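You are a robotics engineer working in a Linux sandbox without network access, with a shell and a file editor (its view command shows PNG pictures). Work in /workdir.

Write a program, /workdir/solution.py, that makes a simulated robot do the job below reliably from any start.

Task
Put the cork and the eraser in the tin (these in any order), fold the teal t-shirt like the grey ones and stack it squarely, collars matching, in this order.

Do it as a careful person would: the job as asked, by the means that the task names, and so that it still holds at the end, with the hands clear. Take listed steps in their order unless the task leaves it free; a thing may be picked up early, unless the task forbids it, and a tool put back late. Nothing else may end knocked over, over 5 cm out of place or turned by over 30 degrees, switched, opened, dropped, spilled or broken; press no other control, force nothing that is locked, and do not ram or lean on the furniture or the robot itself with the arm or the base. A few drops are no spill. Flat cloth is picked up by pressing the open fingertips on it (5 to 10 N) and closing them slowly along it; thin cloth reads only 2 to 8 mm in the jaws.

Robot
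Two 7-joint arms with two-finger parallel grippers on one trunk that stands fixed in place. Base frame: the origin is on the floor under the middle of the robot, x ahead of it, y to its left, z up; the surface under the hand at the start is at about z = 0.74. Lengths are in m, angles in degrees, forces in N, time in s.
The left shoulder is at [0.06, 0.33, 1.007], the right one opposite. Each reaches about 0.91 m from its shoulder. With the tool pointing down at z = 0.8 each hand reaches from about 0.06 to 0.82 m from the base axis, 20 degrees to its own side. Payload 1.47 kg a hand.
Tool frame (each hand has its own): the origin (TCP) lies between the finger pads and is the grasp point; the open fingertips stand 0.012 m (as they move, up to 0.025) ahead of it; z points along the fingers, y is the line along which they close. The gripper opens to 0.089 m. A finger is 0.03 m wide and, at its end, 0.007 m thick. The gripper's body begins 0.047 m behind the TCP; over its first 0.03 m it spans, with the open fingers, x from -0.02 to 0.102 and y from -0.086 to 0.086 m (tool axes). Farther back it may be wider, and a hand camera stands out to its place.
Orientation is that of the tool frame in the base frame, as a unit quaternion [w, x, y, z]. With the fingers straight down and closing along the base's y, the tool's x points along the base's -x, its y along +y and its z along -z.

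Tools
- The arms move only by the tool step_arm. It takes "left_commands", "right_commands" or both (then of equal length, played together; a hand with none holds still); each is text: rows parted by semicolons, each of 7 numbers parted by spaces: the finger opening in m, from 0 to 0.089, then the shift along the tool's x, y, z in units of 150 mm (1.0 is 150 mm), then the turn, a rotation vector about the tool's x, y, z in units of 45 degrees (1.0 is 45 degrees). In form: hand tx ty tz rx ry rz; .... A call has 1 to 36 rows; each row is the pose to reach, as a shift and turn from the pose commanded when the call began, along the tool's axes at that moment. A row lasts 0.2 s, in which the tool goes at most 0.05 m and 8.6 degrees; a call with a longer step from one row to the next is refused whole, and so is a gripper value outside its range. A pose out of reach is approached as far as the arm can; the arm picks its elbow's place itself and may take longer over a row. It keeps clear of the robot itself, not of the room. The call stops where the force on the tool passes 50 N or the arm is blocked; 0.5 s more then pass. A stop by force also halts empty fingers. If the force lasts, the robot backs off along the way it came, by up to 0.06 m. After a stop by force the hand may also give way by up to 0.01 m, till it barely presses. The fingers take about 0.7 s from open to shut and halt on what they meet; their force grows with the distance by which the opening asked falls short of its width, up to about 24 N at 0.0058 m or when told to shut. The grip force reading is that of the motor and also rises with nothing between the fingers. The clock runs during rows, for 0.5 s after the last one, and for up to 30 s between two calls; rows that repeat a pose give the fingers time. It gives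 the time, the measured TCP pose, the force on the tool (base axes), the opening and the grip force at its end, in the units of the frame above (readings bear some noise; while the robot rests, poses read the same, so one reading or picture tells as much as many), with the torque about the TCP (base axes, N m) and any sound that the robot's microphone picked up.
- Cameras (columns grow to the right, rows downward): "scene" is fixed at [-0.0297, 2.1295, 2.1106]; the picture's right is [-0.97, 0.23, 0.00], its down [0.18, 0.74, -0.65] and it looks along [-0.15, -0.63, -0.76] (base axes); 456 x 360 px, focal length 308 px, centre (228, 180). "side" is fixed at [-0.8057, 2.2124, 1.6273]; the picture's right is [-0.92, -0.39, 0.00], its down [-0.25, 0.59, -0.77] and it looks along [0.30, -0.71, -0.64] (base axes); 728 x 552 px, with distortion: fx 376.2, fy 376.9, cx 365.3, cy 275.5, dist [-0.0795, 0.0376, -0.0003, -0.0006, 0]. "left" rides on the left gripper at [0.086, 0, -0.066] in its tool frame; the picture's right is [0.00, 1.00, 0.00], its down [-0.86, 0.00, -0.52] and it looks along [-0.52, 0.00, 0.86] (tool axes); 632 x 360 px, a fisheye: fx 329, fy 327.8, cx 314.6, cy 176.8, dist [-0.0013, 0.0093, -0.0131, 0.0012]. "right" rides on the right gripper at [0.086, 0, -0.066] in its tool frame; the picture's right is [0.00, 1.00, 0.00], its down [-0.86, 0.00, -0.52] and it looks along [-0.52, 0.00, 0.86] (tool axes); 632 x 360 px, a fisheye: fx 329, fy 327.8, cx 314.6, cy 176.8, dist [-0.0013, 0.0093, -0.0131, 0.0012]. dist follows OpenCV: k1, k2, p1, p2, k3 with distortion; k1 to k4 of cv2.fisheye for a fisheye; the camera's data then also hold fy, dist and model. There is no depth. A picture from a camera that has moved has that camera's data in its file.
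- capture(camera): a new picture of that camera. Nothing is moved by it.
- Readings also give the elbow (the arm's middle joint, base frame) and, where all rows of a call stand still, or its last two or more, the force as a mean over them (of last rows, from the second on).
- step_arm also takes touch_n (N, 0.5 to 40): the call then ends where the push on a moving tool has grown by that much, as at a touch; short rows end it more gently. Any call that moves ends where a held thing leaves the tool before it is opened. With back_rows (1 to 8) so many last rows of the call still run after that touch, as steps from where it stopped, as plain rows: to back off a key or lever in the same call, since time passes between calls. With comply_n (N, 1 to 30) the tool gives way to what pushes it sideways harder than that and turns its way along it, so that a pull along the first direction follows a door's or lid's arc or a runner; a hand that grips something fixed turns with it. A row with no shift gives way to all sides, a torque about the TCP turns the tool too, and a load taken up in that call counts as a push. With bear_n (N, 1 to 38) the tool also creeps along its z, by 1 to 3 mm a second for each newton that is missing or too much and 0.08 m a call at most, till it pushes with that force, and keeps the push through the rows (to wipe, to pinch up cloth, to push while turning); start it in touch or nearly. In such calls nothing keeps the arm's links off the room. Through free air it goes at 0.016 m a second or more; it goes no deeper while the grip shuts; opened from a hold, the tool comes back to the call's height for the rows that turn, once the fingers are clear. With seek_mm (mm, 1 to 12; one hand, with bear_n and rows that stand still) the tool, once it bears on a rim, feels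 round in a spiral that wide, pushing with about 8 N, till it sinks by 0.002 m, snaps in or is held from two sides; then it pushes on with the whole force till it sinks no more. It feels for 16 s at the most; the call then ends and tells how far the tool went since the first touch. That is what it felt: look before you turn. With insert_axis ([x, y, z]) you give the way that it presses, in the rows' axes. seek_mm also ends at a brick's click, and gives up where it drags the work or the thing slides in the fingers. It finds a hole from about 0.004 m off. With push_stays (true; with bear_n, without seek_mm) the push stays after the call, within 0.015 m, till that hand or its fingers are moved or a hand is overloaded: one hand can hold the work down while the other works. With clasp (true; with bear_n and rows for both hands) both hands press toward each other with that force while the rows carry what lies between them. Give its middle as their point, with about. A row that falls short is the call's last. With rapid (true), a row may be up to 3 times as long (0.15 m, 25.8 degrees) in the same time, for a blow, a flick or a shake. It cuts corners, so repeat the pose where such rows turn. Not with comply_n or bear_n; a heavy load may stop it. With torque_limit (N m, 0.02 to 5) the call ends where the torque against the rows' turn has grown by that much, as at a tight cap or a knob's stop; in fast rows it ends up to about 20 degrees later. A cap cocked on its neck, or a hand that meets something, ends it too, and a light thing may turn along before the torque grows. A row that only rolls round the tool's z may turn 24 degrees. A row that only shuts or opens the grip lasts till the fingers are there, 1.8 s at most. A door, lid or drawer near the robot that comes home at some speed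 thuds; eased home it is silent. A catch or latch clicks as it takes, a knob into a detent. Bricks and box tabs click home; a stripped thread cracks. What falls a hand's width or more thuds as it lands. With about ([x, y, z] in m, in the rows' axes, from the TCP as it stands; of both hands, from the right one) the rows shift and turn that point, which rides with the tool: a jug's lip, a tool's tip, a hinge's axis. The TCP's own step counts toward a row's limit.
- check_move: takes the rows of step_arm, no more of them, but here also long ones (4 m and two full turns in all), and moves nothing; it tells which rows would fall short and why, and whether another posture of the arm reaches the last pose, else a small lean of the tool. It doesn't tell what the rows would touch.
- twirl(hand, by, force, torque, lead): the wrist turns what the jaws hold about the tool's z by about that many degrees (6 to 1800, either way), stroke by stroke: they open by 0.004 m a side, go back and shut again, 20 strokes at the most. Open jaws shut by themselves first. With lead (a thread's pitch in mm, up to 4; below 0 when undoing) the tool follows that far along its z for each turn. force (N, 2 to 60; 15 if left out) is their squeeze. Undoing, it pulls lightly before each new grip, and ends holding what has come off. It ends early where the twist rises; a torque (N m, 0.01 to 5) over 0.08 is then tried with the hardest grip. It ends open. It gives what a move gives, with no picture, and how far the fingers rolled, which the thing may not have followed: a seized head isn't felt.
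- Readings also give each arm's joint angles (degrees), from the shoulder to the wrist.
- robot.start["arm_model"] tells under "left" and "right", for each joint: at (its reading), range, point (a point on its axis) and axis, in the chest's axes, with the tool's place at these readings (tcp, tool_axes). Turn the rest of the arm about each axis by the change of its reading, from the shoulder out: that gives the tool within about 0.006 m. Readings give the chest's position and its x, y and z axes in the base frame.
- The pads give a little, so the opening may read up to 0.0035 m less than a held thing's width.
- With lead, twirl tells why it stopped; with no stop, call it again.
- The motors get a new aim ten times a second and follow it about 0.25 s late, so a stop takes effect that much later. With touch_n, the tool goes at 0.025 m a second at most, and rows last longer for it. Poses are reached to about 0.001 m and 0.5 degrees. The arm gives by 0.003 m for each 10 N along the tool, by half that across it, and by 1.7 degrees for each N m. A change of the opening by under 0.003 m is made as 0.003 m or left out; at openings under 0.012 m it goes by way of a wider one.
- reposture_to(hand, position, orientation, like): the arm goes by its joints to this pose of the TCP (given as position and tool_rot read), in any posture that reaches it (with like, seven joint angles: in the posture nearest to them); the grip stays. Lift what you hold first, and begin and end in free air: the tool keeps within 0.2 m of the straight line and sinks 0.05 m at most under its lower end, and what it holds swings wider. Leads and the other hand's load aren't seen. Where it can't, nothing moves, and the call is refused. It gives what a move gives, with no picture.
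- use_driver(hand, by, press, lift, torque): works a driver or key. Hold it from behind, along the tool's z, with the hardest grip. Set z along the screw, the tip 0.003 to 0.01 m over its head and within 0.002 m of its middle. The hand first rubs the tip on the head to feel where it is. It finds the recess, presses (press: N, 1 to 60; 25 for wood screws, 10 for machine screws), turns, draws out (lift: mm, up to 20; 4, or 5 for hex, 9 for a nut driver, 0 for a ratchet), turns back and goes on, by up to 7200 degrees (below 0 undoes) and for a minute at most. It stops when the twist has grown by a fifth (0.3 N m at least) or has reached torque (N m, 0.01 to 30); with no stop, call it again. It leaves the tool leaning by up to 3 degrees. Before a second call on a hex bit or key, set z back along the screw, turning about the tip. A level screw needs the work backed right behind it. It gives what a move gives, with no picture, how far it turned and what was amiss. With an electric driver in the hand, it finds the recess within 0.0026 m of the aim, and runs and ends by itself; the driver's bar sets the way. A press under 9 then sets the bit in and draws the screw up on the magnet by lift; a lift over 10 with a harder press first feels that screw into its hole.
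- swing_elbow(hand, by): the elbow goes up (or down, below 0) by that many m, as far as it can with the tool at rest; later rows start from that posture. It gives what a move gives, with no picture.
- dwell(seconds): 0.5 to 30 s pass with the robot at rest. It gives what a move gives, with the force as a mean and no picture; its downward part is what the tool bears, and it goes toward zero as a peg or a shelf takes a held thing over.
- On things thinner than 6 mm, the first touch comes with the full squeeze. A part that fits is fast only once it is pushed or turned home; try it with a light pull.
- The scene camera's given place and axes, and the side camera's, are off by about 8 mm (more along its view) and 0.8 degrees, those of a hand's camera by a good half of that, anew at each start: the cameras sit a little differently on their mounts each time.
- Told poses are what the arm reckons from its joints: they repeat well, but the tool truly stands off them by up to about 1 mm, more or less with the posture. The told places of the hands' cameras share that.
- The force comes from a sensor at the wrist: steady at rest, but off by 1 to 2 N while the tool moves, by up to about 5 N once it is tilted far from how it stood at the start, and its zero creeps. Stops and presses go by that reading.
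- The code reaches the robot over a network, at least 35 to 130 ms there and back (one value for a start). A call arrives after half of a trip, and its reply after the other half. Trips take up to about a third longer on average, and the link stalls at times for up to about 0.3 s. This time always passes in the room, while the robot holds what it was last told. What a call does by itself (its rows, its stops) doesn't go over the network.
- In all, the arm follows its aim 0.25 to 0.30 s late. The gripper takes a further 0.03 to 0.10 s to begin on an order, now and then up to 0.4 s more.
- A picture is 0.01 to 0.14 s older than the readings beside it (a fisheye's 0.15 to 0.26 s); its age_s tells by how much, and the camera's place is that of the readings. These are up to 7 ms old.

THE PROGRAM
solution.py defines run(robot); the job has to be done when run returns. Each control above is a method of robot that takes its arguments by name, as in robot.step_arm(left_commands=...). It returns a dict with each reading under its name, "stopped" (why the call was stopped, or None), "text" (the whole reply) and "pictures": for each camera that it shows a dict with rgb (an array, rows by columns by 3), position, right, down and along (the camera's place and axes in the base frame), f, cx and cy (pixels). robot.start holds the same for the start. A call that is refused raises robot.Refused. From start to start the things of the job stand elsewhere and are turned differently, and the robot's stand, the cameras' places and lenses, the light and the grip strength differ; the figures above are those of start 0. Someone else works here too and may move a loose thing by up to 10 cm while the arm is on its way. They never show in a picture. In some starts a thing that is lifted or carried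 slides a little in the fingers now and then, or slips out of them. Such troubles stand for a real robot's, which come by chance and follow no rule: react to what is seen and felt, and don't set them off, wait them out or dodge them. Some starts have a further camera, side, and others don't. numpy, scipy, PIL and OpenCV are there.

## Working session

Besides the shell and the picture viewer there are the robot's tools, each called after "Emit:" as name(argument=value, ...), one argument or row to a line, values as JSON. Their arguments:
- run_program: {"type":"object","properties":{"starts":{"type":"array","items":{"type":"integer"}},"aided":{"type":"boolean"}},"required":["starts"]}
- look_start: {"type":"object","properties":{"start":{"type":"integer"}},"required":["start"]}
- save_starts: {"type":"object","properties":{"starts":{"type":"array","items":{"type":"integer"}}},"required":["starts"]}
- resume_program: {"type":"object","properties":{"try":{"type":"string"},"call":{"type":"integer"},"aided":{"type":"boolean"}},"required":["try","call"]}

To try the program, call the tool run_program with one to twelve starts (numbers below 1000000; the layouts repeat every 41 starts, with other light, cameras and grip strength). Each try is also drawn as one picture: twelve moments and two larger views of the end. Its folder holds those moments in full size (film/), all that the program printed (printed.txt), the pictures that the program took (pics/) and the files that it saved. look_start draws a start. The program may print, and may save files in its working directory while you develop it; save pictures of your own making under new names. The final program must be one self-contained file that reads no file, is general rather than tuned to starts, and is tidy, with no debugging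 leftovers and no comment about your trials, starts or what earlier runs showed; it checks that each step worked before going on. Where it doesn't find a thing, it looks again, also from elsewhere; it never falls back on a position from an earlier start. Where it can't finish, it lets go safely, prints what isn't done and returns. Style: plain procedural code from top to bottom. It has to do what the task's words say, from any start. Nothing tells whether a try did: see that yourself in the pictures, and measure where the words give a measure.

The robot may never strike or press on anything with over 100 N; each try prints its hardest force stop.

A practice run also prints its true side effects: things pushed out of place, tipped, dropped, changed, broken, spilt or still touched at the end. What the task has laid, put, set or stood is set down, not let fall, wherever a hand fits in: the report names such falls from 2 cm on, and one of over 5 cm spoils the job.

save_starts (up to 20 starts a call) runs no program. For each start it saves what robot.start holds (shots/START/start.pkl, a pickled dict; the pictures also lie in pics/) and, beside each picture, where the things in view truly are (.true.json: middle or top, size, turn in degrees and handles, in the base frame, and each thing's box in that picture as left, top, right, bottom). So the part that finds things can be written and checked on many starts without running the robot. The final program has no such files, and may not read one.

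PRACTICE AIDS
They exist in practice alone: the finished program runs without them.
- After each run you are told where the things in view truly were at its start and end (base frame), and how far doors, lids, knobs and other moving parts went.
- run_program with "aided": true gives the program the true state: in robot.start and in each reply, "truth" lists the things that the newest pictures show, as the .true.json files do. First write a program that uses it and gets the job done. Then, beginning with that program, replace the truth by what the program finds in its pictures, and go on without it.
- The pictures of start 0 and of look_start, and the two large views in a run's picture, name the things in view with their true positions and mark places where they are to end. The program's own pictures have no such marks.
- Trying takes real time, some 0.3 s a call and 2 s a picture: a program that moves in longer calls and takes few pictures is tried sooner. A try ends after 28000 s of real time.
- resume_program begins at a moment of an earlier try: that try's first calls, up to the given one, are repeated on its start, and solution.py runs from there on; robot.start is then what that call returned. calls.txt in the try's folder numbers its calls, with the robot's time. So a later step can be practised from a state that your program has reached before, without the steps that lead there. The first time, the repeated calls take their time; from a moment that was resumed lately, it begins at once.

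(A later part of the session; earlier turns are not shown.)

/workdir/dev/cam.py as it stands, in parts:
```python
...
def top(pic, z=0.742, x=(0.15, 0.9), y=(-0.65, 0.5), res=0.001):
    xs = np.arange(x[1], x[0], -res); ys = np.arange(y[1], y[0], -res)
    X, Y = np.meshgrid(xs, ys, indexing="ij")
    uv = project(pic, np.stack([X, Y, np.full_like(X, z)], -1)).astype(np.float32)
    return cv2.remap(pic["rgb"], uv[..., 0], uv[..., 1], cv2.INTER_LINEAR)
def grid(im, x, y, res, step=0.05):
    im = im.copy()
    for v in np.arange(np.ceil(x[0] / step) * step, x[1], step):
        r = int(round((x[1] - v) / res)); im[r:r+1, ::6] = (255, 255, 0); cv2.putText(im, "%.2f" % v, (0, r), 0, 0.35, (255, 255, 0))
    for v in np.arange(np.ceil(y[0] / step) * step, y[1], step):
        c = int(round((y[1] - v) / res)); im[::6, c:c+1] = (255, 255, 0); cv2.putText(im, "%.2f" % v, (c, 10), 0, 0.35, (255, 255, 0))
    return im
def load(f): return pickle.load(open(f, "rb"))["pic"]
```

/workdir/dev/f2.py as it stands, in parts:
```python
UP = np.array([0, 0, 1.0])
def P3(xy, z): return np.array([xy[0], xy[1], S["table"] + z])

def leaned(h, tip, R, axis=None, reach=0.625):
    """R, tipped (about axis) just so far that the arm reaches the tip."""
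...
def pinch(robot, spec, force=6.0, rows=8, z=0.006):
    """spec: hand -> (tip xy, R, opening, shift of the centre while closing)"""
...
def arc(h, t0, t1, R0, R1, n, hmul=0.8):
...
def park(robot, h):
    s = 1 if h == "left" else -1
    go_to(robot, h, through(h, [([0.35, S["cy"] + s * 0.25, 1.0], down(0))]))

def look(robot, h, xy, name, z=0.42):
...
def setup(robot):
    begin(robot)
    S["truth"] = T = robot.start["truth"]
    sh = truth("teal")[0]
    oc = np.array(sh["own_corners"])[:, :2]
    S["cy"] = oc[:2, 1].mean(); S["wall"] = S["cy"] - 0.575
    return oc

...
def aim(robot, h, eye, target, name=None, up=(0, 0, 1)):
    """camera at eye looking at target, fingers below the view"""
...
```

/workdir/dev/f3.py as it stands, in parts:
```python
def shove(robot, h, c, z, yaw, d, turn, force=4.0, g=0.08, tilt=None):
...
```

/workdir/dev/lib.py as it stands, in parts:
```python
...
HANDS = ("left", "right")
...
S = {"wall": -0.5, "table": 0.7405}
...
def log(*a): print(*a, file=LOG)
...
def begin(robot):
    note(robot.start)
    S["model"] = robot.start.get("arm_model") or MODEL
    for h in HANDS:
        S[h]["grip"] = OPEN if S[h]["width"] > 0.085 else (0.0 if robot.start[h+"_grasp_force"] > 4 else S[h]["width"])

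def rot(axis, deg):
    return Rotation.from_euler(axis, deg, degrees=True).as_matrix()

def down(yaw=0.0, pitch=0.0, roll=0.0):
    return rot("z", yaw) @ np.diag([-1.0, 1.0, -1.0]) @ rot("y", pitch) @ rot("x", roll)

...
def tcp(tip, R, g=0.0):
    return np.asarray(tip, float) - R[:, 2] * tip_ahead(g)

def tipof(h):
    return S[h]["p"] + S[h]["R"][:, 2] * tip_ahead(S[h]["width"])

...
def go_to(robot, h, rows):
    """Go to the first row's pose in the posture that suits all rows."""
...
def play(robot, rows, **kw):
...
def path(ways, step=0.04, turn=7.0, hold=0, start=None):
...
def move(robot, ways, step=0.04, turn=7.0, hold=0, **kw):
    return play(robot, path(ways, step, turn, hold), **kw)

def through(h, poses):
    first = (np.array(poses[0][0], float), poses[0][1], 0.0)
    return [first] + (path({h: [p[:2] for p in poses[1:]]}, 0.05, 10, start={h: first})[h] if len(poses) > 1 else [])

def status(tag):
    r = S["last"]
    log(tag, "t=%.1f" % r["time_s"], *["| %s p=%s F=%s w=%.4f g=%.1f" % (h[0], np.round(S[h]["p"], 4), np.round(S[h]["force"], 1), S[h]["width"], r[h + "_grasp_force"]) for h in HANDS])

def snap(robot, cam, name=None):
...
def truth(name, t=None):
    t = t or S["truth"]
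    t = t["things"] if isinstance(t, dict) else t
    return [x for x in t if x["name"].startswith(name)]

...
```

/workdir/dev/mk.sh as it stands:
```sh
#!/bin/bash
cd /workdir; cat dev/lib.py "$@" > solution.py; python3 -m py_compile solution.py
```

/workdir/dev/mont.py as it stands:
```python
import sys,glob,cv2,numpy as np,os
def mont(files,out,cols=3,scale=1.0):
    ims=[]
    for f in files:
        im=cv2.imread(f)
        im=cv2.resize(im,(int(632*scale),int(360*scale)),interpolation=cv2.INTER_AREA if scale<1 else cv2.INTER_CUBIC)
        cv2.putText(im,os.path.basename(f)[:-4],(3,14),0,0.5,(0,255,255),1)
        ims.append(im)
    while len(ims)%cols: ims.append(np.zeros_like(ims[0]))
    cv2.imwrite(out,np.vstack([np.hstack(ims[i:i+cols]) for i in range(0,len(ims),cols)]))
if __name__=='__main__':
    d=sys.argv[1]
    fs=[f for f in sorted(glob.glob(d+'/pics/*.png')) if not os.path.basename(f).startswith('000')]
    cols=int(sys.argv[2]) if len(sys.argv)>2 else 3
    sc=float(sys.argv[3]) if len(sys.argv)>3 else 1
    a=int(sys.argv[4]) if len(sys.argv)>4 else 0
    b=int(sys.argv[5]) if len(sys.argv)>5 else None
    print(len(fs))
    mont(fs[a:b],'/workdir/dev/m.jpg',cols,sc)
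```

View /workdir/dev/m.jpg

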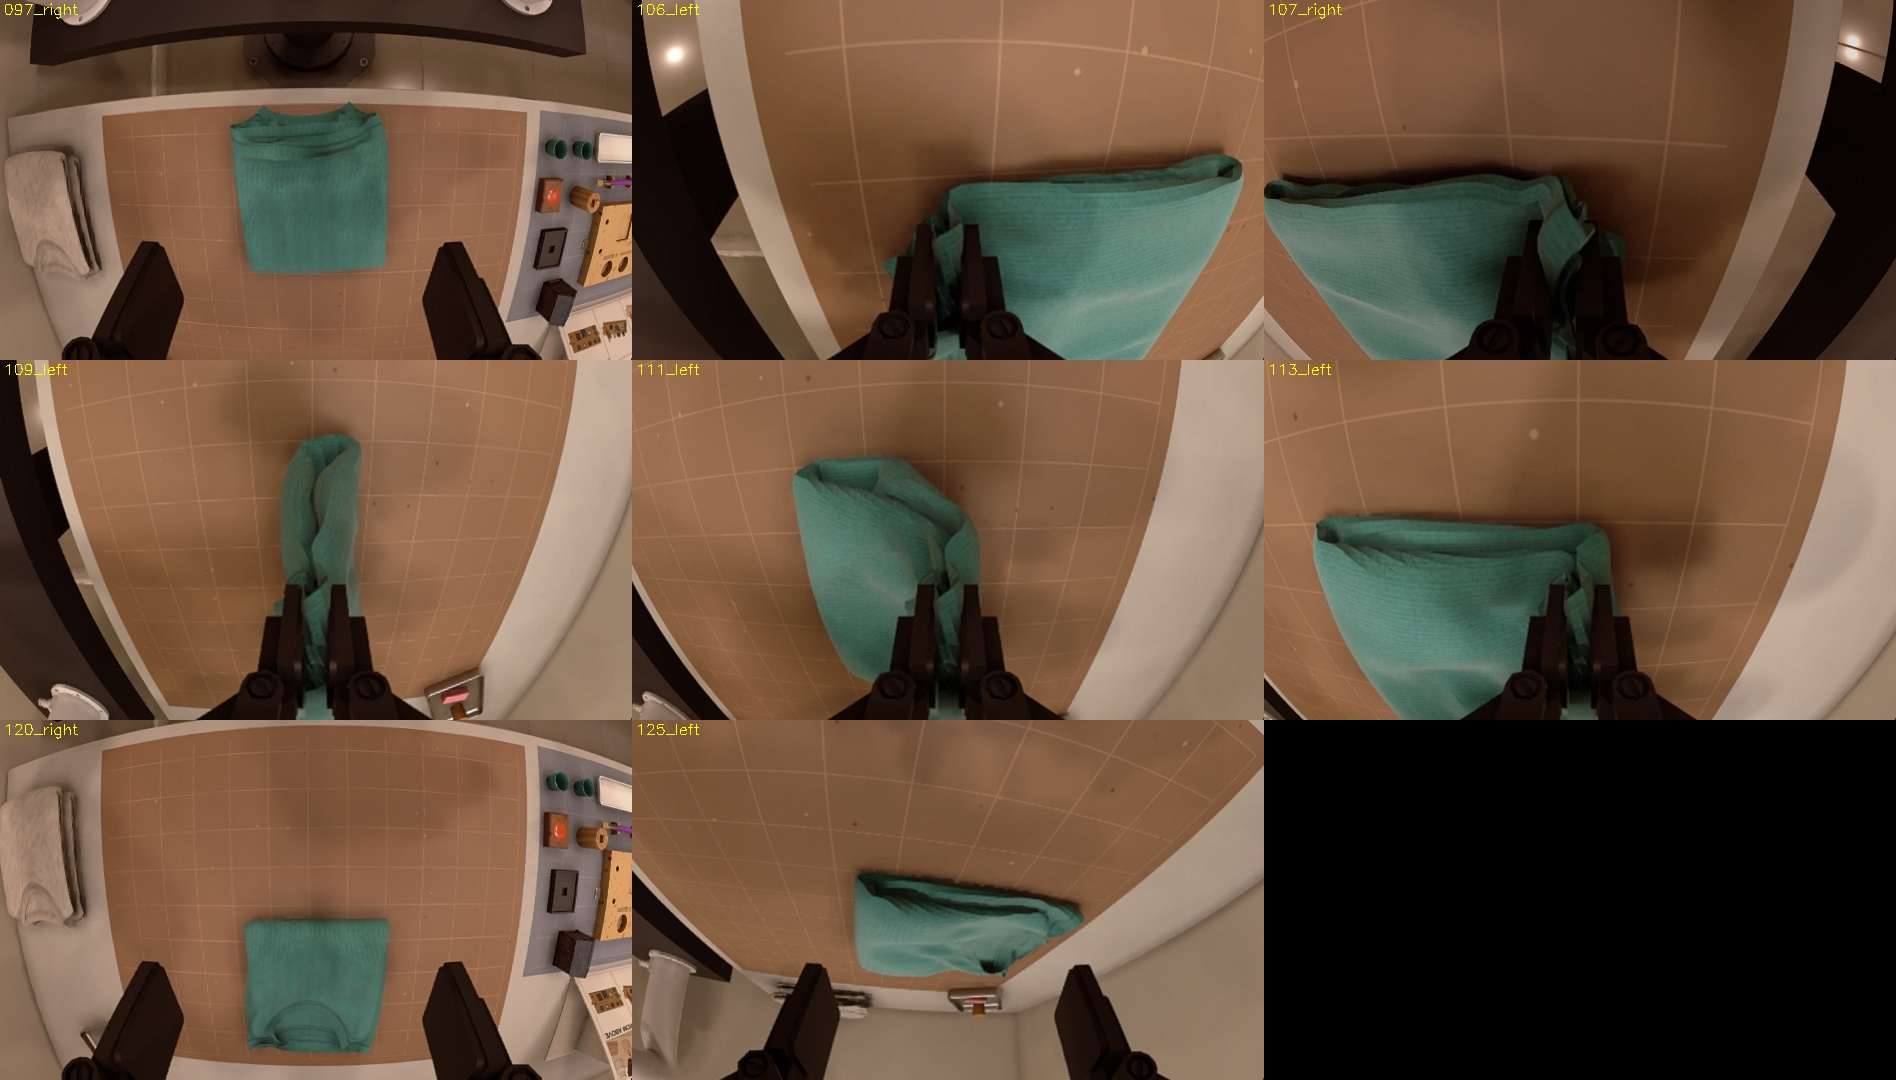

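```bash
cd /workdir && python3 - <<'E'
import sys; sys.path.insert(0,'dev')
from cam import *
a=grid(top(load('runs/015_start0/b.pkl'),0.76,(0.22,0.5),(-0.12,0.16),0.0005),(0.22,0.5),(-0.12,0.16),0.0005)
b=grid(top(load('runs/016_start0/b.pkl'),0.76,(0.48,0.76),(-0.12,0.16),0.0005),(0.48,0.76),(-0.12,0.16),0.0005)
c=grid(top(load('runs/014_start0/a.pkl'),0.78,(0.29,0.57),(-0.55,-0.27),0.0005),(0.29,0.57),(-0.55,-0.27),0.0005)
import pickle
st=pickle.load(open('shots/0/start.pkl','rb'))
d=grid(top(st['pictures']['right'],0.78,(0.29,0.57),(-0.56,-0.28),0.0005),(0.29,0.57),(-0.56,-0.28),0.0005)
n=min(x.shape[0] for x in (a,b,d))
cv2.imwrite('dev/z.jpg',cv2.convertScaleAbs(np.hstack([x[:n] for x in (a,b,d)])[:,:,::-1],alpha=1.3))
E
```

```text
(no output)
```

View /workdir/dev/z.jpg

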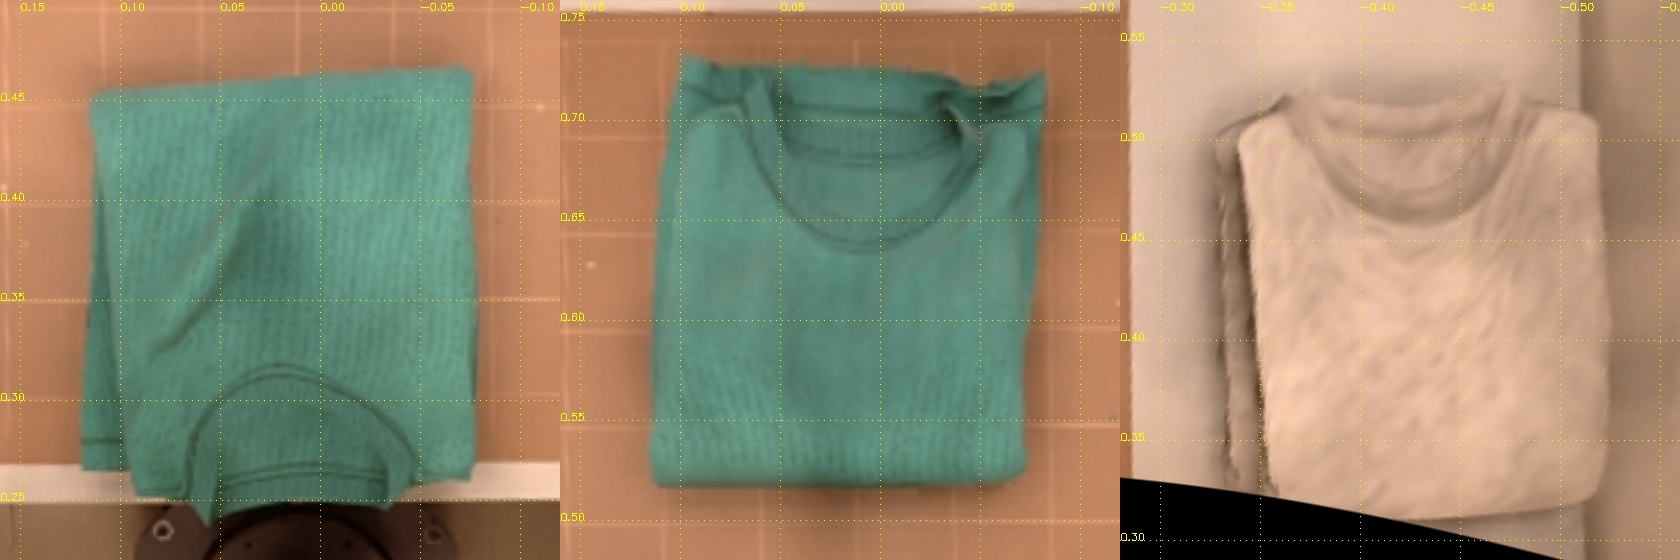

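```bash
cd /workdir && cat >> dev/f3.py <<'E'

def turn_by_fold(robot, ex, cy, w=0.066, g=0.046, z=0.02):
    spec = {}; rows = {}
    for h, s in (("left", 1), ("right", -1)):
        R = rot("y", -6) @ down(-90 * s)
        spec[h] = (np.array([ex - 0.005 + g / 2, cy + s * w]), R, g, (g / 2, 0))
        t0 = P3(spec[h][0] + spec[h][3], 0.005)
        keys = [([0.01, 0, 0.06], 0), ([0.0, 0, 0.13], 0), ([-0.06, 0, 0.18], 0), ([-0.15, 0, 0.195], 0), ([-0.16, 0, 0.195], 0), ([-0.12, 0, 0.16], 10), ([-0.04, 0, 0.11], 20), ([0.04, 0, 0.02], 30)]
        rows[h] = [(tcp(t0 + d, rot("y", a) @ down(-90 * s)), rot("y", a) @ down(-90 * s), 0.0) for d, a in keys]
        go_to(robot, h, through(h, [(tcp(P3(spec[h][0], 0.12), R), R), (tcp(t0, R), R)] + rows[h]))
    pinch(robot, spec, z=z)
    for a, b in ((0, 2), (2, 5), (5, 7), (7, 8)):
        move(robot, {h: r[a:b] for h, r in rows.items()}, step=0.015, turn=5); status("over")
        snap(robot, "left")
    move(robot, {h: [(None, None, 0.03)] for h in HANDS}, hold=1)
    move(robot, {h: [(S[h]["p"] + [0.045, 0, 0.004],), (S[h]["p"] + [0.045, 0, 0.12],)] for h in HANDS}, step=0.015)
E
cat > dev/r10.py <<'E'
def run(robot):
    begin(robot); S["cy"] = cy = 0.02; S["wall"] = cy - 0.575
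    turn_by_fold(robot, 0.512, 0.016)
    go_to(robot, "left", through("left", [([0.3, 0.35, 1.0], down(0))]))
    look(robot, "right", [0.5, S["cy"]], "b")
    park(robot, "right")
    aim(robot, "left", np.array([0.45, 0.33, 0.88]), [0.5, 0.1, 0.75], "side")
E
dev/mk.sh dev/f2.py dev/f3.py dev/r10.py
```

```text
(no output)
```

Emit:
resume_program(
  try="010_start0",
  call=61,
  aided=true,
)

```text
start 0: the program ran to its end; ended at 191 s after 23 calls; force stops 0; side effects: none; picture: runs/017_start0/film.png
truly, at the start (base frame, m): cork middle [0.401, -0.205, 0.757], turned -32.0 degrees; tin top [0.754, -0.316, 0.744], turned -68.0 degrees; eraser middle [0.349, 0.251, 0.748], turned 150.0 degrees; teal t-shirt middle [0.521, 0.02, 0.742], its own corners (two of the hem, then the upper outer ends) [[0.29, -0.146, 0.742], [0.289, 0.187, 0.742], [0.636, 0.273, 0.743], [0.636, -0.232, 0.743]], the middle of its top edge [0.724, 0.02, 0.742], 100% lying open; palette middle [0.393, 0.383, 0.749], turned -90.0 degrees; thimble cup middle [0.32, 0.381, 0.753], turned -90.0 degrees; model cradle middle [0.486, 0.41, 0.747], turned -90.0 degrees; folded grey t-shirt middle [0.426, -0.428, 0.771], turned -88.0 degrees; wooden painting handle middle [0.398, 0.453, 0.768], turned -90.0 degrees; folded grey t-shirt middle [0.436, -0.424, 0.75], turned -91.0 degrees; coal store middle [0.582, 0.44, 0.774], turned -90.0 degrees; thimble cup middle [0.32, 0.443, 0.753], turned -90.0 degrees
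truly, at the end (base frame, m): cork middle [0.766, -0.345, 0.761], turned -33.0 degrees; tin top [0.755, -0.316, 0.744], turned -68.0 degrees; eraser middle [0.74, -0.284, 0.752], turned 180.0 degrees; teal t-shirt middle [0.533, 0.015, 0.753], its own corners (two of the hem, then the upper outer ends) [[0.444, -0.049, 0.744], [0.449, 0.089, 0.743], [0.497, -0.032, 0.753], [0.491, 0.049, 0.746]], the middle of its top edge [0.414, 0.023, 0.744], 29% lying open; palette middle [0.393, 0.383, 0.749], turned -90.0 degrees; model cradle middle [0.486, 0.41, 0.747], turned -90.0 degrees; thimble cup middle [0.32, 0.381, 0.753], turned -90.0 degrees; coal store middle [0.582, 0.44, 0.774], turned -90.0 degrees; wooden painting handle middle [0.398, 0.453, 0.768], turned -90.0 degrees; thimble cup middle [0.32, 0.443, 0.753], turned -90.0 degrees; folded grey t-shirt middle [0.426, -0.428, 0.771], turned -88.0 degrees; folded grey t-shirt middle [0.436, -0.424, 0.75], turned -91.0 degrees; purple brush middle [0.374, 0.566, 0.756], turned 1.0 degrees; drip tray middle [0.315, 0.579, 0.746], turned -90.0 degrees
```

```bash
cd /workdir && cat runs/017_start0/log.txt | grep -v "^ \|^\[\|choose\|repost"; python3 dev/mont.py runs/017_start0 3 1 1
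```

```text
pressed t=155.6 | l p=[0.5297 0.0814 0.7699] F=[-0.8  0.8  2.2] w=0.0461 g=0.0 | r p=[ 0.5289 -0.0495  0.7698] F=[-0.4 -0.2  3.2] w=0.0464 g=0.8
pinched t=158.2 | l p=[0.5517 0.0806 0.7724] F=[-2.3  0.   5.9] w=0.0104 g=22.6 | r p=[ 0.5511 -0.0482  0.7737] F=[-1.9  1.   5.9] w=0.0079 g=23.7
over t=161.5 | l p=[0.5536 0.0833 0.8962] F=[-0.3 -1.5 -0.3] w=0.0101 g=21.8 | r p=[ 0.5545 -0.0517  0.8961] F=[-0.2  1.6 -0.1] w=0.0076 g=22.1
over t=165.0 | l p=[0.393  0.0821 0.9658] F=[-0.4 -1.  -0.3] w=0.0101 g=21.8 | r p=[ 0.3939 -0.0511  0.9649] F=[-0.1  0.8 -0.1] w=0.0076 g=21.9
over t=168.0 | l p=[0.5219 0.0817 0.8782] F=[-0.9 -2.3 -0.4] w=0.0097 g=21.1 | r p=[ 0.5211 -0.0501  0.8782] F=[-0.2  0.5 -0.1] w=0.0072 g=22.0
!! right hand out of reach, approached as far as the arm can: row 9 (row 9: the arm is stretched; short by 0.009 m and 1.0 degrees)
fell short by 0.00918317855649498
over t=170.8 | l p=[0.6048 0.0818 0.7867] F=[-1.7 -2.9 -0.8] w=0.0097 g=20.7 | r p=[ 0.5986 -0.0508  0.793 ] F=[-0.1  0.5 -0.1] w=0.0072 g=22.8
!! left hand out of reach, approached as far as the arm can: row 1 (row 1: the arm is stretched; short by 0.009 m and 0.0 degrees)
!! right hand out of reach, approached as far as the arm can: row 1 (row 1: the arm is stretched; short by 0.011 m and 0.0 degrees)
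fell short by 0.12806705274972172
b [[0.444, -0.049, 0.744], [0.449, 0.089, 0.743], [0.497, -0.032, 0.753], [0.491, 0.049, 0.746]] [0.414, 0.023, 0.744] 0.29 0.786 [[0.422, 0.111, 0.746], [0.425, -0.083, 0.758], [0.617, -0.072, 0.771], [0.625, 0.105, 0.774]]
7
```

View /workdir/dev/m.jpg

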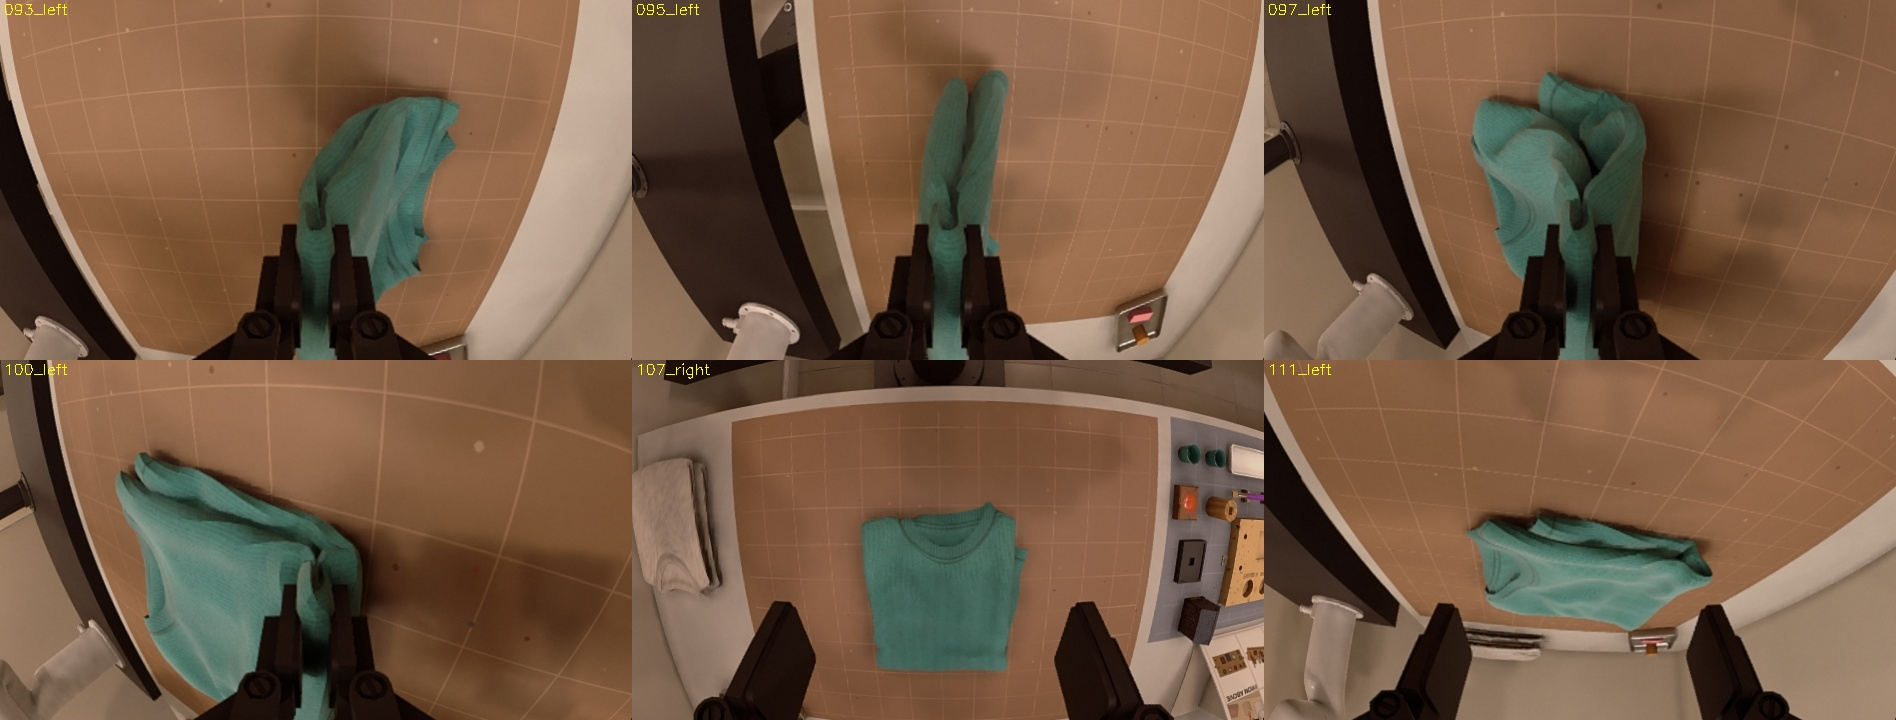

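```bash
cd /workdir && cat >> dev/f3.py <<'E'

def fold_side2(robot, s, hem, cuff, fl, roll=20, g=0.034, zl=0.014, gopen=0.024, sweep=(0.035, 0.004), over=-0.008, pics=True):
    far, near = ("left", "right") if s > 0 else ("right", "left")
    R = rot("x", -4 * s) @ down(0)
    spec = {near: (hem + [0.02, s * (0.004 - g / 2)], R, g, (0, -s * g / 2)), far: (cuff + [-0.014, s * (0.001 - g / 2)], R, g, (0, -s * g / 2))}
    plan = {}
    for h, (c, R, g, d) in spec.items():
        t0 = P3(c + d, 0.003); t1 = P3([t0[0], 2 * fl - t0[1] - s * over], zl)
        R1 = leaned(h, t1 - [0, s * 0.035, 0], rot("x", s * (roll if h == near else 0)) @ down(0), [0, 1, 0])
        plan[h] = (t0, t1, R1)
    for h in (far, near):
        c, R, g, d = spec[h]; t0, t1, R1 = plan[h]
        go_to(robot, h, through(h, [(tcp(P3(c, 0.12), R), R), (tcp(t0, R), R)]) + arc(h, t0, t1, R, R1, 10))
    pinch(robot, spec)
    shot = lambda: snap(robot, near) if pics else None
    shot()
    rows = {h: arc(h, tipof(h), plan[h][1], S[h]["R"], plan[h][2], 22) for h in spec}
    play(robot, {h: r[:11] for h, r in rows.items()}); shot()
    play(robot, {h: r[11:] for h, r in rows.items()}); status("over"); shot()
    move(robot, {h: [(None, None, gopen)] for h in HANDS}, hold=1); shot()
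    move(robot, {h: [(S[h]["p"] + [0, -s * sweep[0], sweep[1]],)] for h in HANDS}, step=0.015); shot()
    move(robot, {h: [(S[h]["p"] + [0, 0, 0.03],)] for h in HANDS}); shot()
    move(robot, {h: [(S[h]["p"] + [0, 0, 0.09],)] for h in HANDS})
E
cat > dev/r11.py <<'E'
def run(robot):
    oc = setup(robot)
    fold_side2(robot, 1, oc[1], oc[2], S["cy"] + 0.092)
    log(truth("teal"))
    park(robot, "right"); park(robot, "left")
    fold_side2(robot, -1, oc[0] + [0, 0.003], oc[3] + [0, 0.002], S["cy"] - 0.092, roll=45, zl=0.012, gopen=0.03, sweep=(0.035, 0.012), over=0.0)
    log(truth("teal"))
E
cat > dev/crop.py <<'E'
import sys,glob,cv2,numpy as np,os
# crop.py RUN cols x0 x1 y0 y1 scale [a b]
d=sys.argv[1]; cols,x0,x1,y0,y1=map(int,sys.argv[2:7]); sc=float(sys.argv[7])
fs=[f for f in sorted(glob.glob(d+'/pics/*.png')) if not os.path.basename(f).startswith('000')]
fs=fs[int(sys.argv[8]) if len(sys.argv)>8 else 0:int(sys.argv[9]) if len(sys.argv)>9 else None]
ims=[]
for f in fs:
    im=cv2.convertScaleAbs(cv2.resize(cv2.imread(f)[y0:y1,x0:x1],None,fx=sc,fy=sc,interpolation=cv2.INTER_CUBIC),alpha=1.5)
    cv2.putText(im,os.path.basename(f)[:-4],(3,14),0,0.5,(0,255,255),1); ims.append(im)
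while len(ims)%cols: ims.append(np.zeros_like(ims[0]))
cv2.imwrite('/workdir/dev/m.jpg',np.vstack([np.hstack(ims[i:i+cols]) for i in range(0,len(ims),cols)]))
E
dev/mk.sh dev/f2.py dev/f3.py dev/r11.py
```

```text
(no output)
```

Emit:
run_program(
  starts=[0],
  aided=true,
)

```text
start 0: the program ran to its end; ended at 49 s after 36 calls; force stops 0; side effects: none; picture: runs/018_start0/film.png
truly, at the start (base frame, m): cork middle [0.401, -0.205, 0.757], turned -32.0 degrees; tin top [0.754, -0.316, 0.744], turned -68.0 degrees; eraser middle [0.349, 0.251, 0.748], turned 150.0 degrees; teal t-shirt middle [0.521, 0.02, 0.742], its own corners (two of the hem, then the upper outer ends) [[0.29, -0.146, 0.742], [0.289, 0.187, 0.742], [0.636, 0.273, 0.743], [0.636, -0.232, 0.743]], the middle of its top edge [0.724, 0.02, 0.742], 100% lying open; palette middle [0.393, 0.383, 0.749], turned -90.0 degrees; thimble cup middle [0.32, 0.381, 0.753], turned -90.0 degrees; model cradle middle [0.486, 0.41, 0.747], turned -90.0 degrees; folded grey t-shirt middle [0.426, -0.428, 0.771], turned -88.0 degrees; wooden painting handle middle [0.398, 0.453, 0.768], turned -90.0 degrees; folded grey t-shirt middle [0.436, -0.424, 0.75], turned -91.0 degrees; coal store middle [0.582, 0.44, 0.774], turned -90.0 degrees; thimble cup middle [0.32, 0.443, 0.753], turned -90.0 degrees
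truly, at the end (base frame, m): cork middle [0.401, -0.205, 0.757], turned -32.0 degrees; tin top [0.754, -0.316, 0.744], turned -68.0 degrees; eraser middle [0.349, 0.251, 0.748], turned 150.0 degrees; teal t-shirt middle [0.518, 0.026, 0.747], its own corners (two of the hem, then the upper outer ends) [[0.288, 0.0, 0.755], [0.297, 0.075, 0.752], [0.617, -0.012, 0.75], [0.628, 0.064, 0.763]], the middle of its top edge [0.719, 0.017, 0.742], 53% lying open; coal store middle [0.582, 0.44, 0.774], turned -90.0 degrees; model cradle middle [0.486, 0.41, 0.747], turned -90.0 degrees; thimble cup middle [0.32, 0.381, 0.753], turned -90.0 degrees; palette middle [0.393, 0.383, 0.749], turned -90.0 degrees; thimble cup middle [0.32, 0.443, 0.753], turned -90.0 degrees
```

```bash
cd /workdir && cat runs/018_start0/log.txt | grep -v "^ \|^\[\|choose\|repost"; python3 dev/crop.py runs/018_start0 6 190 440 120 360 1.25
```

```text
pressed t=9.0 | l p=[0.623  0.2583 0.7674] F=[-1.1  1.   6.1] w=0.0346 g=0.8 | r p=[0.3074 0.1768 0.7658] F=[-0.6 -1.   6.2] w=0.0338 g=0.3
pinched t=11.6 | l p=[0.6233 0.2424 0.7669] F=[-0.5  2.2  6.3] w=0.0022 g=24.0 | r p=[0.3074 0.161  0.7668] F=[0.7 1.4 5.1] w=0.0032 g=15.1
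over t=17.5 | l p=[ 0.6214 -0.0073  0.7794] F=[-0.1 -0.2  0.5] w=0.0022 g=23.8 | r p=[0.3091 0.0672 0.7774] F=[ 0.  -0.2  0.1] w=0.0032 g=14.5
pressed t=34.6 | l p=[ 0.3099 -0.1318  0.7658] F=[-1.4  0.2  6.6] w=0.0349 g=1.1 | r p=[ 0.6231 -0.2149  0.768 ] F=[-1.2 -0.7  6.1] w=0.0346 g=0.4
pinched t=37.3 | l p=[ 0.3099 -0.1158  0.7665] F=[-0.4 -0.6  6.5] w=0.0043 g=15.5 | r p=[ 0.624  -0.1985  0.7675] F=[-0.5 -0.1  5.2] w=0.0032 g=18.6
over t=43.1 | l p=[ 0.3101 -0.012   0.7697] F=[ 0.6  1.8 -1.1] w=0.0040 g=15.2 | r p=[0.621  0.0555 0.7785] F=[-0.7 -0.3  1.9] w=0.0029 g=18.1
```

View /workdir/dev/m.jpg

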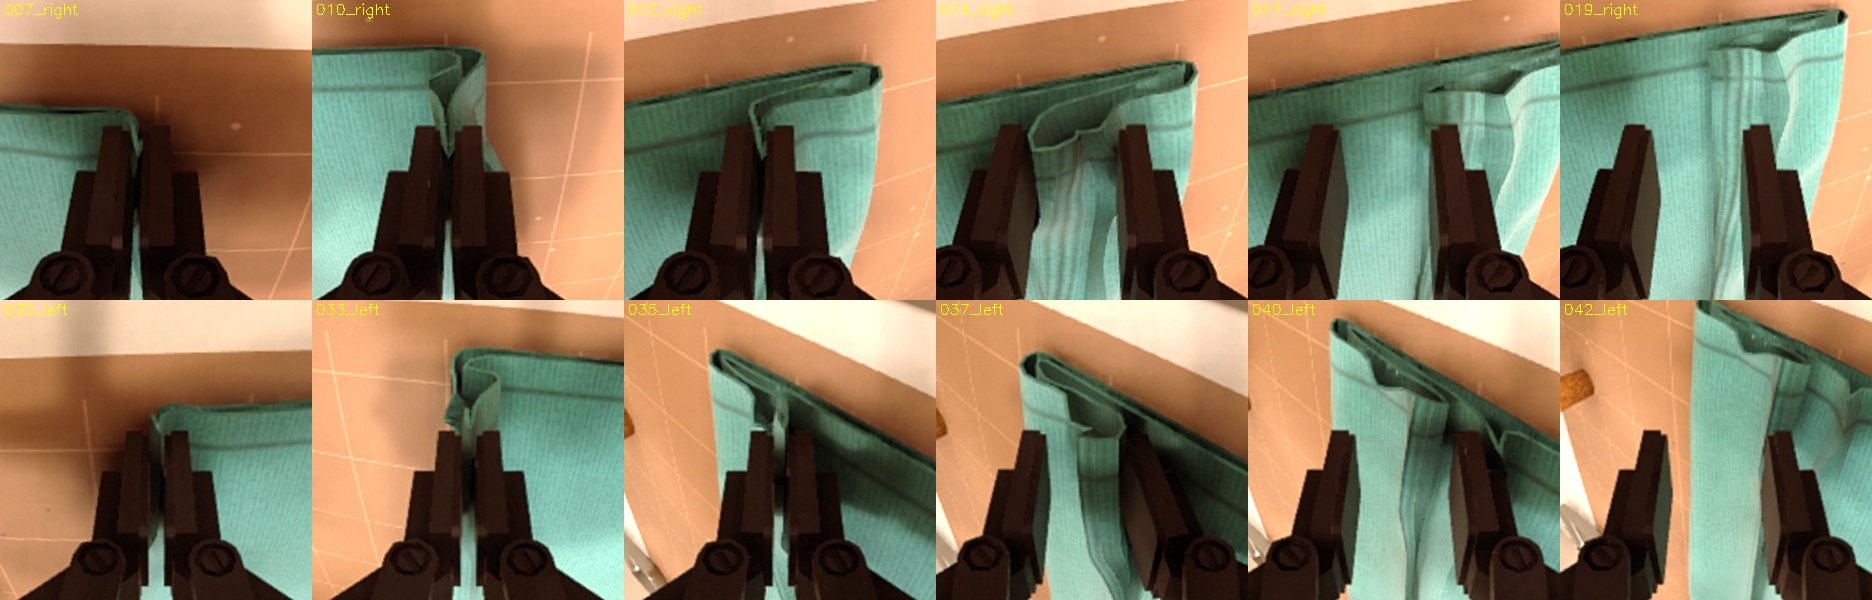

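```bash
cd /workdir && cat >> dev/f3.py <<'E'

def tent(t0, t1, R0, R1, n, up=1.1, dn=0.75, side=None, cap=1.0):
    """Rows from tip t0 to tip t1 along a roof-shaped path with a rounded ridge."""
    D = np.linalg.norm((t1 - t0)[:2])
    rv = Rotation.from_matrix(R1 @ R0.T).as_rotvec()
    rows = []
    for f in np.linspace(0, 1, n + 1)[1:]:
        a, b = up * f * D + 1e-6, dn * (1 - f) * D + 1e-6
        hgt = (a ** -8 + b ** -8 + cap ** -8) ** -0.125
        R = Rotation.from_rotvec(rv * max(0, (f - 0.3) / 0.7)).as_matrix() @ R0
        rows.append((tcp(t0 + f * (t1 - t0) + hgt * UP, R), R, 0.0))
    return rows

def fold_collar2(robot, sx, cy, endx, w=0.072, swing=0.07):
    g = 0.036
    spec = {}
    plan = {}
    for h, s in (("left", 1), ("right", -1)):
        R = rot("y", 3) @ down(-90 * s)
        spec[h] = (np.array([sx + 0.006 - g / 2, cy + s * w]), R, g, (-g / 2, 0))
        t0 = P3(spec[h][0] + spec[h][3], 0.005); t1 = P3([endx + (g - 0.006), t0[1]], 0.022)
        plan[h] = (t0, t1, rot("y", -15) @ down(-90 * s))
    for h in HANDS:
        c, R, g, d = spec[h]; t0, t1, R1 = plan[h]
        go_to(robot, h, through(h, [(tcp(P3(c, 0.09), R), R), (tcp(t0, R), R)]) + arc(h, t0, t1, R, R1, 10))
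    pinch(robot, spec, z=0.01)
    rows = {h: tent(tipof(h), plan[h][1], S[h]["R"], plan[h][2], 30, dn=0.9) for h in spec}
    fold = P3([(sx + endx) / 2, cy], 0)
    for i in range(30):
        f = (i + 1) / 30
        lat = swing * np.interp(f, [0, 0.45, 0.68, 0.95, 1], [0, 0, 1, 0, 0])
        Q = rot("z", -np.degrees(lat / 0.2))
        mid = (rows["left"][i][0] + rows["right"][i][0]) / 2
        for h in HANDS:
            p, R, g = rows[h][i]
            rows[h][i] = (mid + [0, lat, 0] + Q @ (p - mid), Q @ R, g)
    for a, b in ((0, 16), (16, 22), (22, 26), (26, 30)):
        play(robot, {h: r[a:b] for h, r in rows.items()}); status("over")
        snap(robot, "left")
    move(robot, {h: [(None, None, 0.026)] for h in HANDS}, hold=1)
    move(robot, {h: [(S[h]["p"] + [-0.035, 0, 0.002],), (S[h]["p"] + [-0.035, 0, 0.12],)] for h in HANDS}, step=0.015)
E
cat > dev/r8.py <<'E'
def run(robot):
    begin(robot); S["cy"] = cy = 0.02; S["wall"] = cy - 0.575
    shove(robot, "right", [0.38, 0.017], 0.012, 0, [-0.02, 0], 0, g=0.085)
    park(robot, "right")
    fold_collar2(robot, 0.696, 0.014, 0.25)
    go_to(robot, "left", through("left", [([0.3, 0.35, 1.0], down(0))]))
    look(robot, "right", [0.42, S["cy"]], "b")
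    park(robot, "right")
    aim(robot, "left", np.array([0.38, 0.33, 0.86]), [0.38, 0.1, 0.76], "side")
E
dev/mk.sh dev/f2.py dev/f3.py dev/r8.py
```

```text
(no output)
```

Emit:
resume_program(
  try="009_start0",
  call=40,
  aided=true,
)

```text
start 0: the program ran to its end; ended at 155 s after 29 calls; force stops 0; side effects: none; picture: runs/019_start0/film.png
truly, at the start (base frame, m): cork middle [0.401, -0.205, 0.757], turned -32.0 degrees; tin top [0.754, -0.316, 0.744], turned -68.0 degrees; eraser middle [0.349, 0.251, 0.748], turned 150.0 degrees; teal t-shirt middle [0.521, 0.02, 0.742], its own corners (two of the hem, then the upper outer ends) [[0.29, -0.146, 0.742], [0.289, 0.187, 0.742], [0.636, 0.273, 0.743], [0.636, -0.232, 0.743]], the middle of its top edge [0.724, 0.02, 0.742], 100% lying open; palette middle [0.393, 0.383, 0.749], turned -90.0 degrees; thimble cup middle [0.32, 0.381, 0.753], turned -90.0 degrees; model cradle middle [0.486, 0.41, 0.747], turned -90.0 degrees; folded grey t-shirt middle [0.426, -0.428, 0.771], turned -88.0 degrees; wooden painting handle middle [0.398, 0.453, 0.768], turned -90.0 degrees; folded grey t-shirt middle [0.436, -0.424, 0.75], turned -91.0 degrees; coal store middle [0.582, 0.44, 0.774], turned -90.0 degrees; thimble cup middle [0.32, 0.443, 0.753], turned -90.0 degrees
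truly, at the end (base frame, m): cork middle [0.766, -0.345, 0.761], turned -33.0 degrees; tin top [0.755, -0.316, 0.744], turned -68.0 degrees; eraser middle [0.74, -0.284, 0.752], turned 180.0 degrees; teal t-shirt middle [0.356, 0.022, 0.753], its own corners (two of the hem, then the upper outer ends) [[0.265, -0.034, 0.754], [0.258, 0.052, 0.752], [0.345, -0.018, 0.755], [0.312, 0.021, 0.746]], the middle of its top edge [0.25, 0.02, 0.744], 27% lying open; palette middle [0.393, 0.383, 0.749], turned -90.0 degrees; thimble cup middle [0.32, 0.381, 0.753], turned -90.0 degrees; model cradle middle [0.486, 0.41, 0.747], turned -90.0 degrees; wooden painting handle middle [0.398, 0.453, 0.768], turned -90.0 degrees; thimble cup middle [0.32, 0.443, 0.753], turned -90.0 degrees; coal store middle [0.582, 0.44, 0.774], turned -90.0 degrees; folded grey t-shirt middle [0.426, -0.428, 0.771], turned -88.0 degrees; folded grey t-shirt middle [0.436, -0.424, 0.75], turned -91.0 degrees; purple brush middle [0.374, 0.566, 0.756], turned 1.0 degrees; drip tray middle [0.315, 0.579, 0.746], turned -90.0 degrees
```

```bash
cd /workdir && cat runs/019_start0/log.txt | grep -v "^ \|^\[\|choose\|repost"; python3 dev/mont.py runs/019_start0 3 1 1
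```

```text
pressed t=97.8 | l p=[0.3501 0.2708 1.    ] F=[-0.2  0.   0.4] w=0.0241 g=0.1 | r p=[0.3799 0.0173 0.7591] F=[-0.3 -0.4  3.8] w=0.0857 g=1.3
slid t=99.0 | l p=[0.3502 0.2708 1.    ] F=[-0.3 -0.1  0.5] w=0.0241 g=0.0 | r p=[0.3611 0.0173 0.7587] F=[ 1.7 -0.5  3.8] w=0.0857 g=1.0
pressed t=118.8 | l p=[0.6861 0.0855 0.7676] F=[-1.6  0.   6.6] w=0.0364 g=0.1 | r p=[ 0.6848 -0.0584  0.7676] F=[-0.8 -1.3  5.4] w=0.0364 g=0.9
pinched t=121.4 | l p=[0.6692 0.0854 0.7689] F=[ 0.9 -0.7  6.1] w=0.0068 g=13.1 | r p=[ 0.6682 -0.0577  0.7692] F=[1.4 0.3 5.6] w=0.0043 g=24.0
over t=125.3 | l p=[0.4676 0.1101 0.9357] F=[-0.5 -0.7  0.3] w=0.0065 g=12.2 | r p=[ 0.4497 -0.0322  0.9371] F=[ 0.2  0.2 -0.2] w=0.0040 g=23.9
over t=127.2 | l p=[0.4    0.139  0.8747] F=[-0.3 -0.1  0.3] w=0.0065 g=12.2 | r p=[0.3597 0.0015 0.8756] F=[0.2 0.4 0.1] w=0.0040 g=25.0
over t=128.9 | l p=[0.3345 0.1074 0.8317] F=[ 0.  -0.1  0.4] w=0.0065 g=11.9 | r p=[ 0.3192 -0.0366  0.8292] F=[ 0.4  0.9 -0.1] w=0.0040 g=23.7
over t=130.5 | l p=[0.2735 0.0856 0.7862] F=[0.7 0.1 1.8] w=0.0065 g=12.5 | r p=[ 0.2733 -0.0572  0.7865] F=[0.6 0.8 0.5] w=0.0040 g=23.8
b [[0.265, -0.034, 0.754], [0.258, 0.052, 0.752], [0.345, -0.018, 0.755], [0.312, 0.021, 0.746]] [0.25, 0.02, 0.744] 0.27 0.78 [[0.257, 0.107, 0.742], [0.267, -0.083, 0.753], [0.455, -0.066, 0.75], [0.445, 0.122, 0.745]]
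7
```

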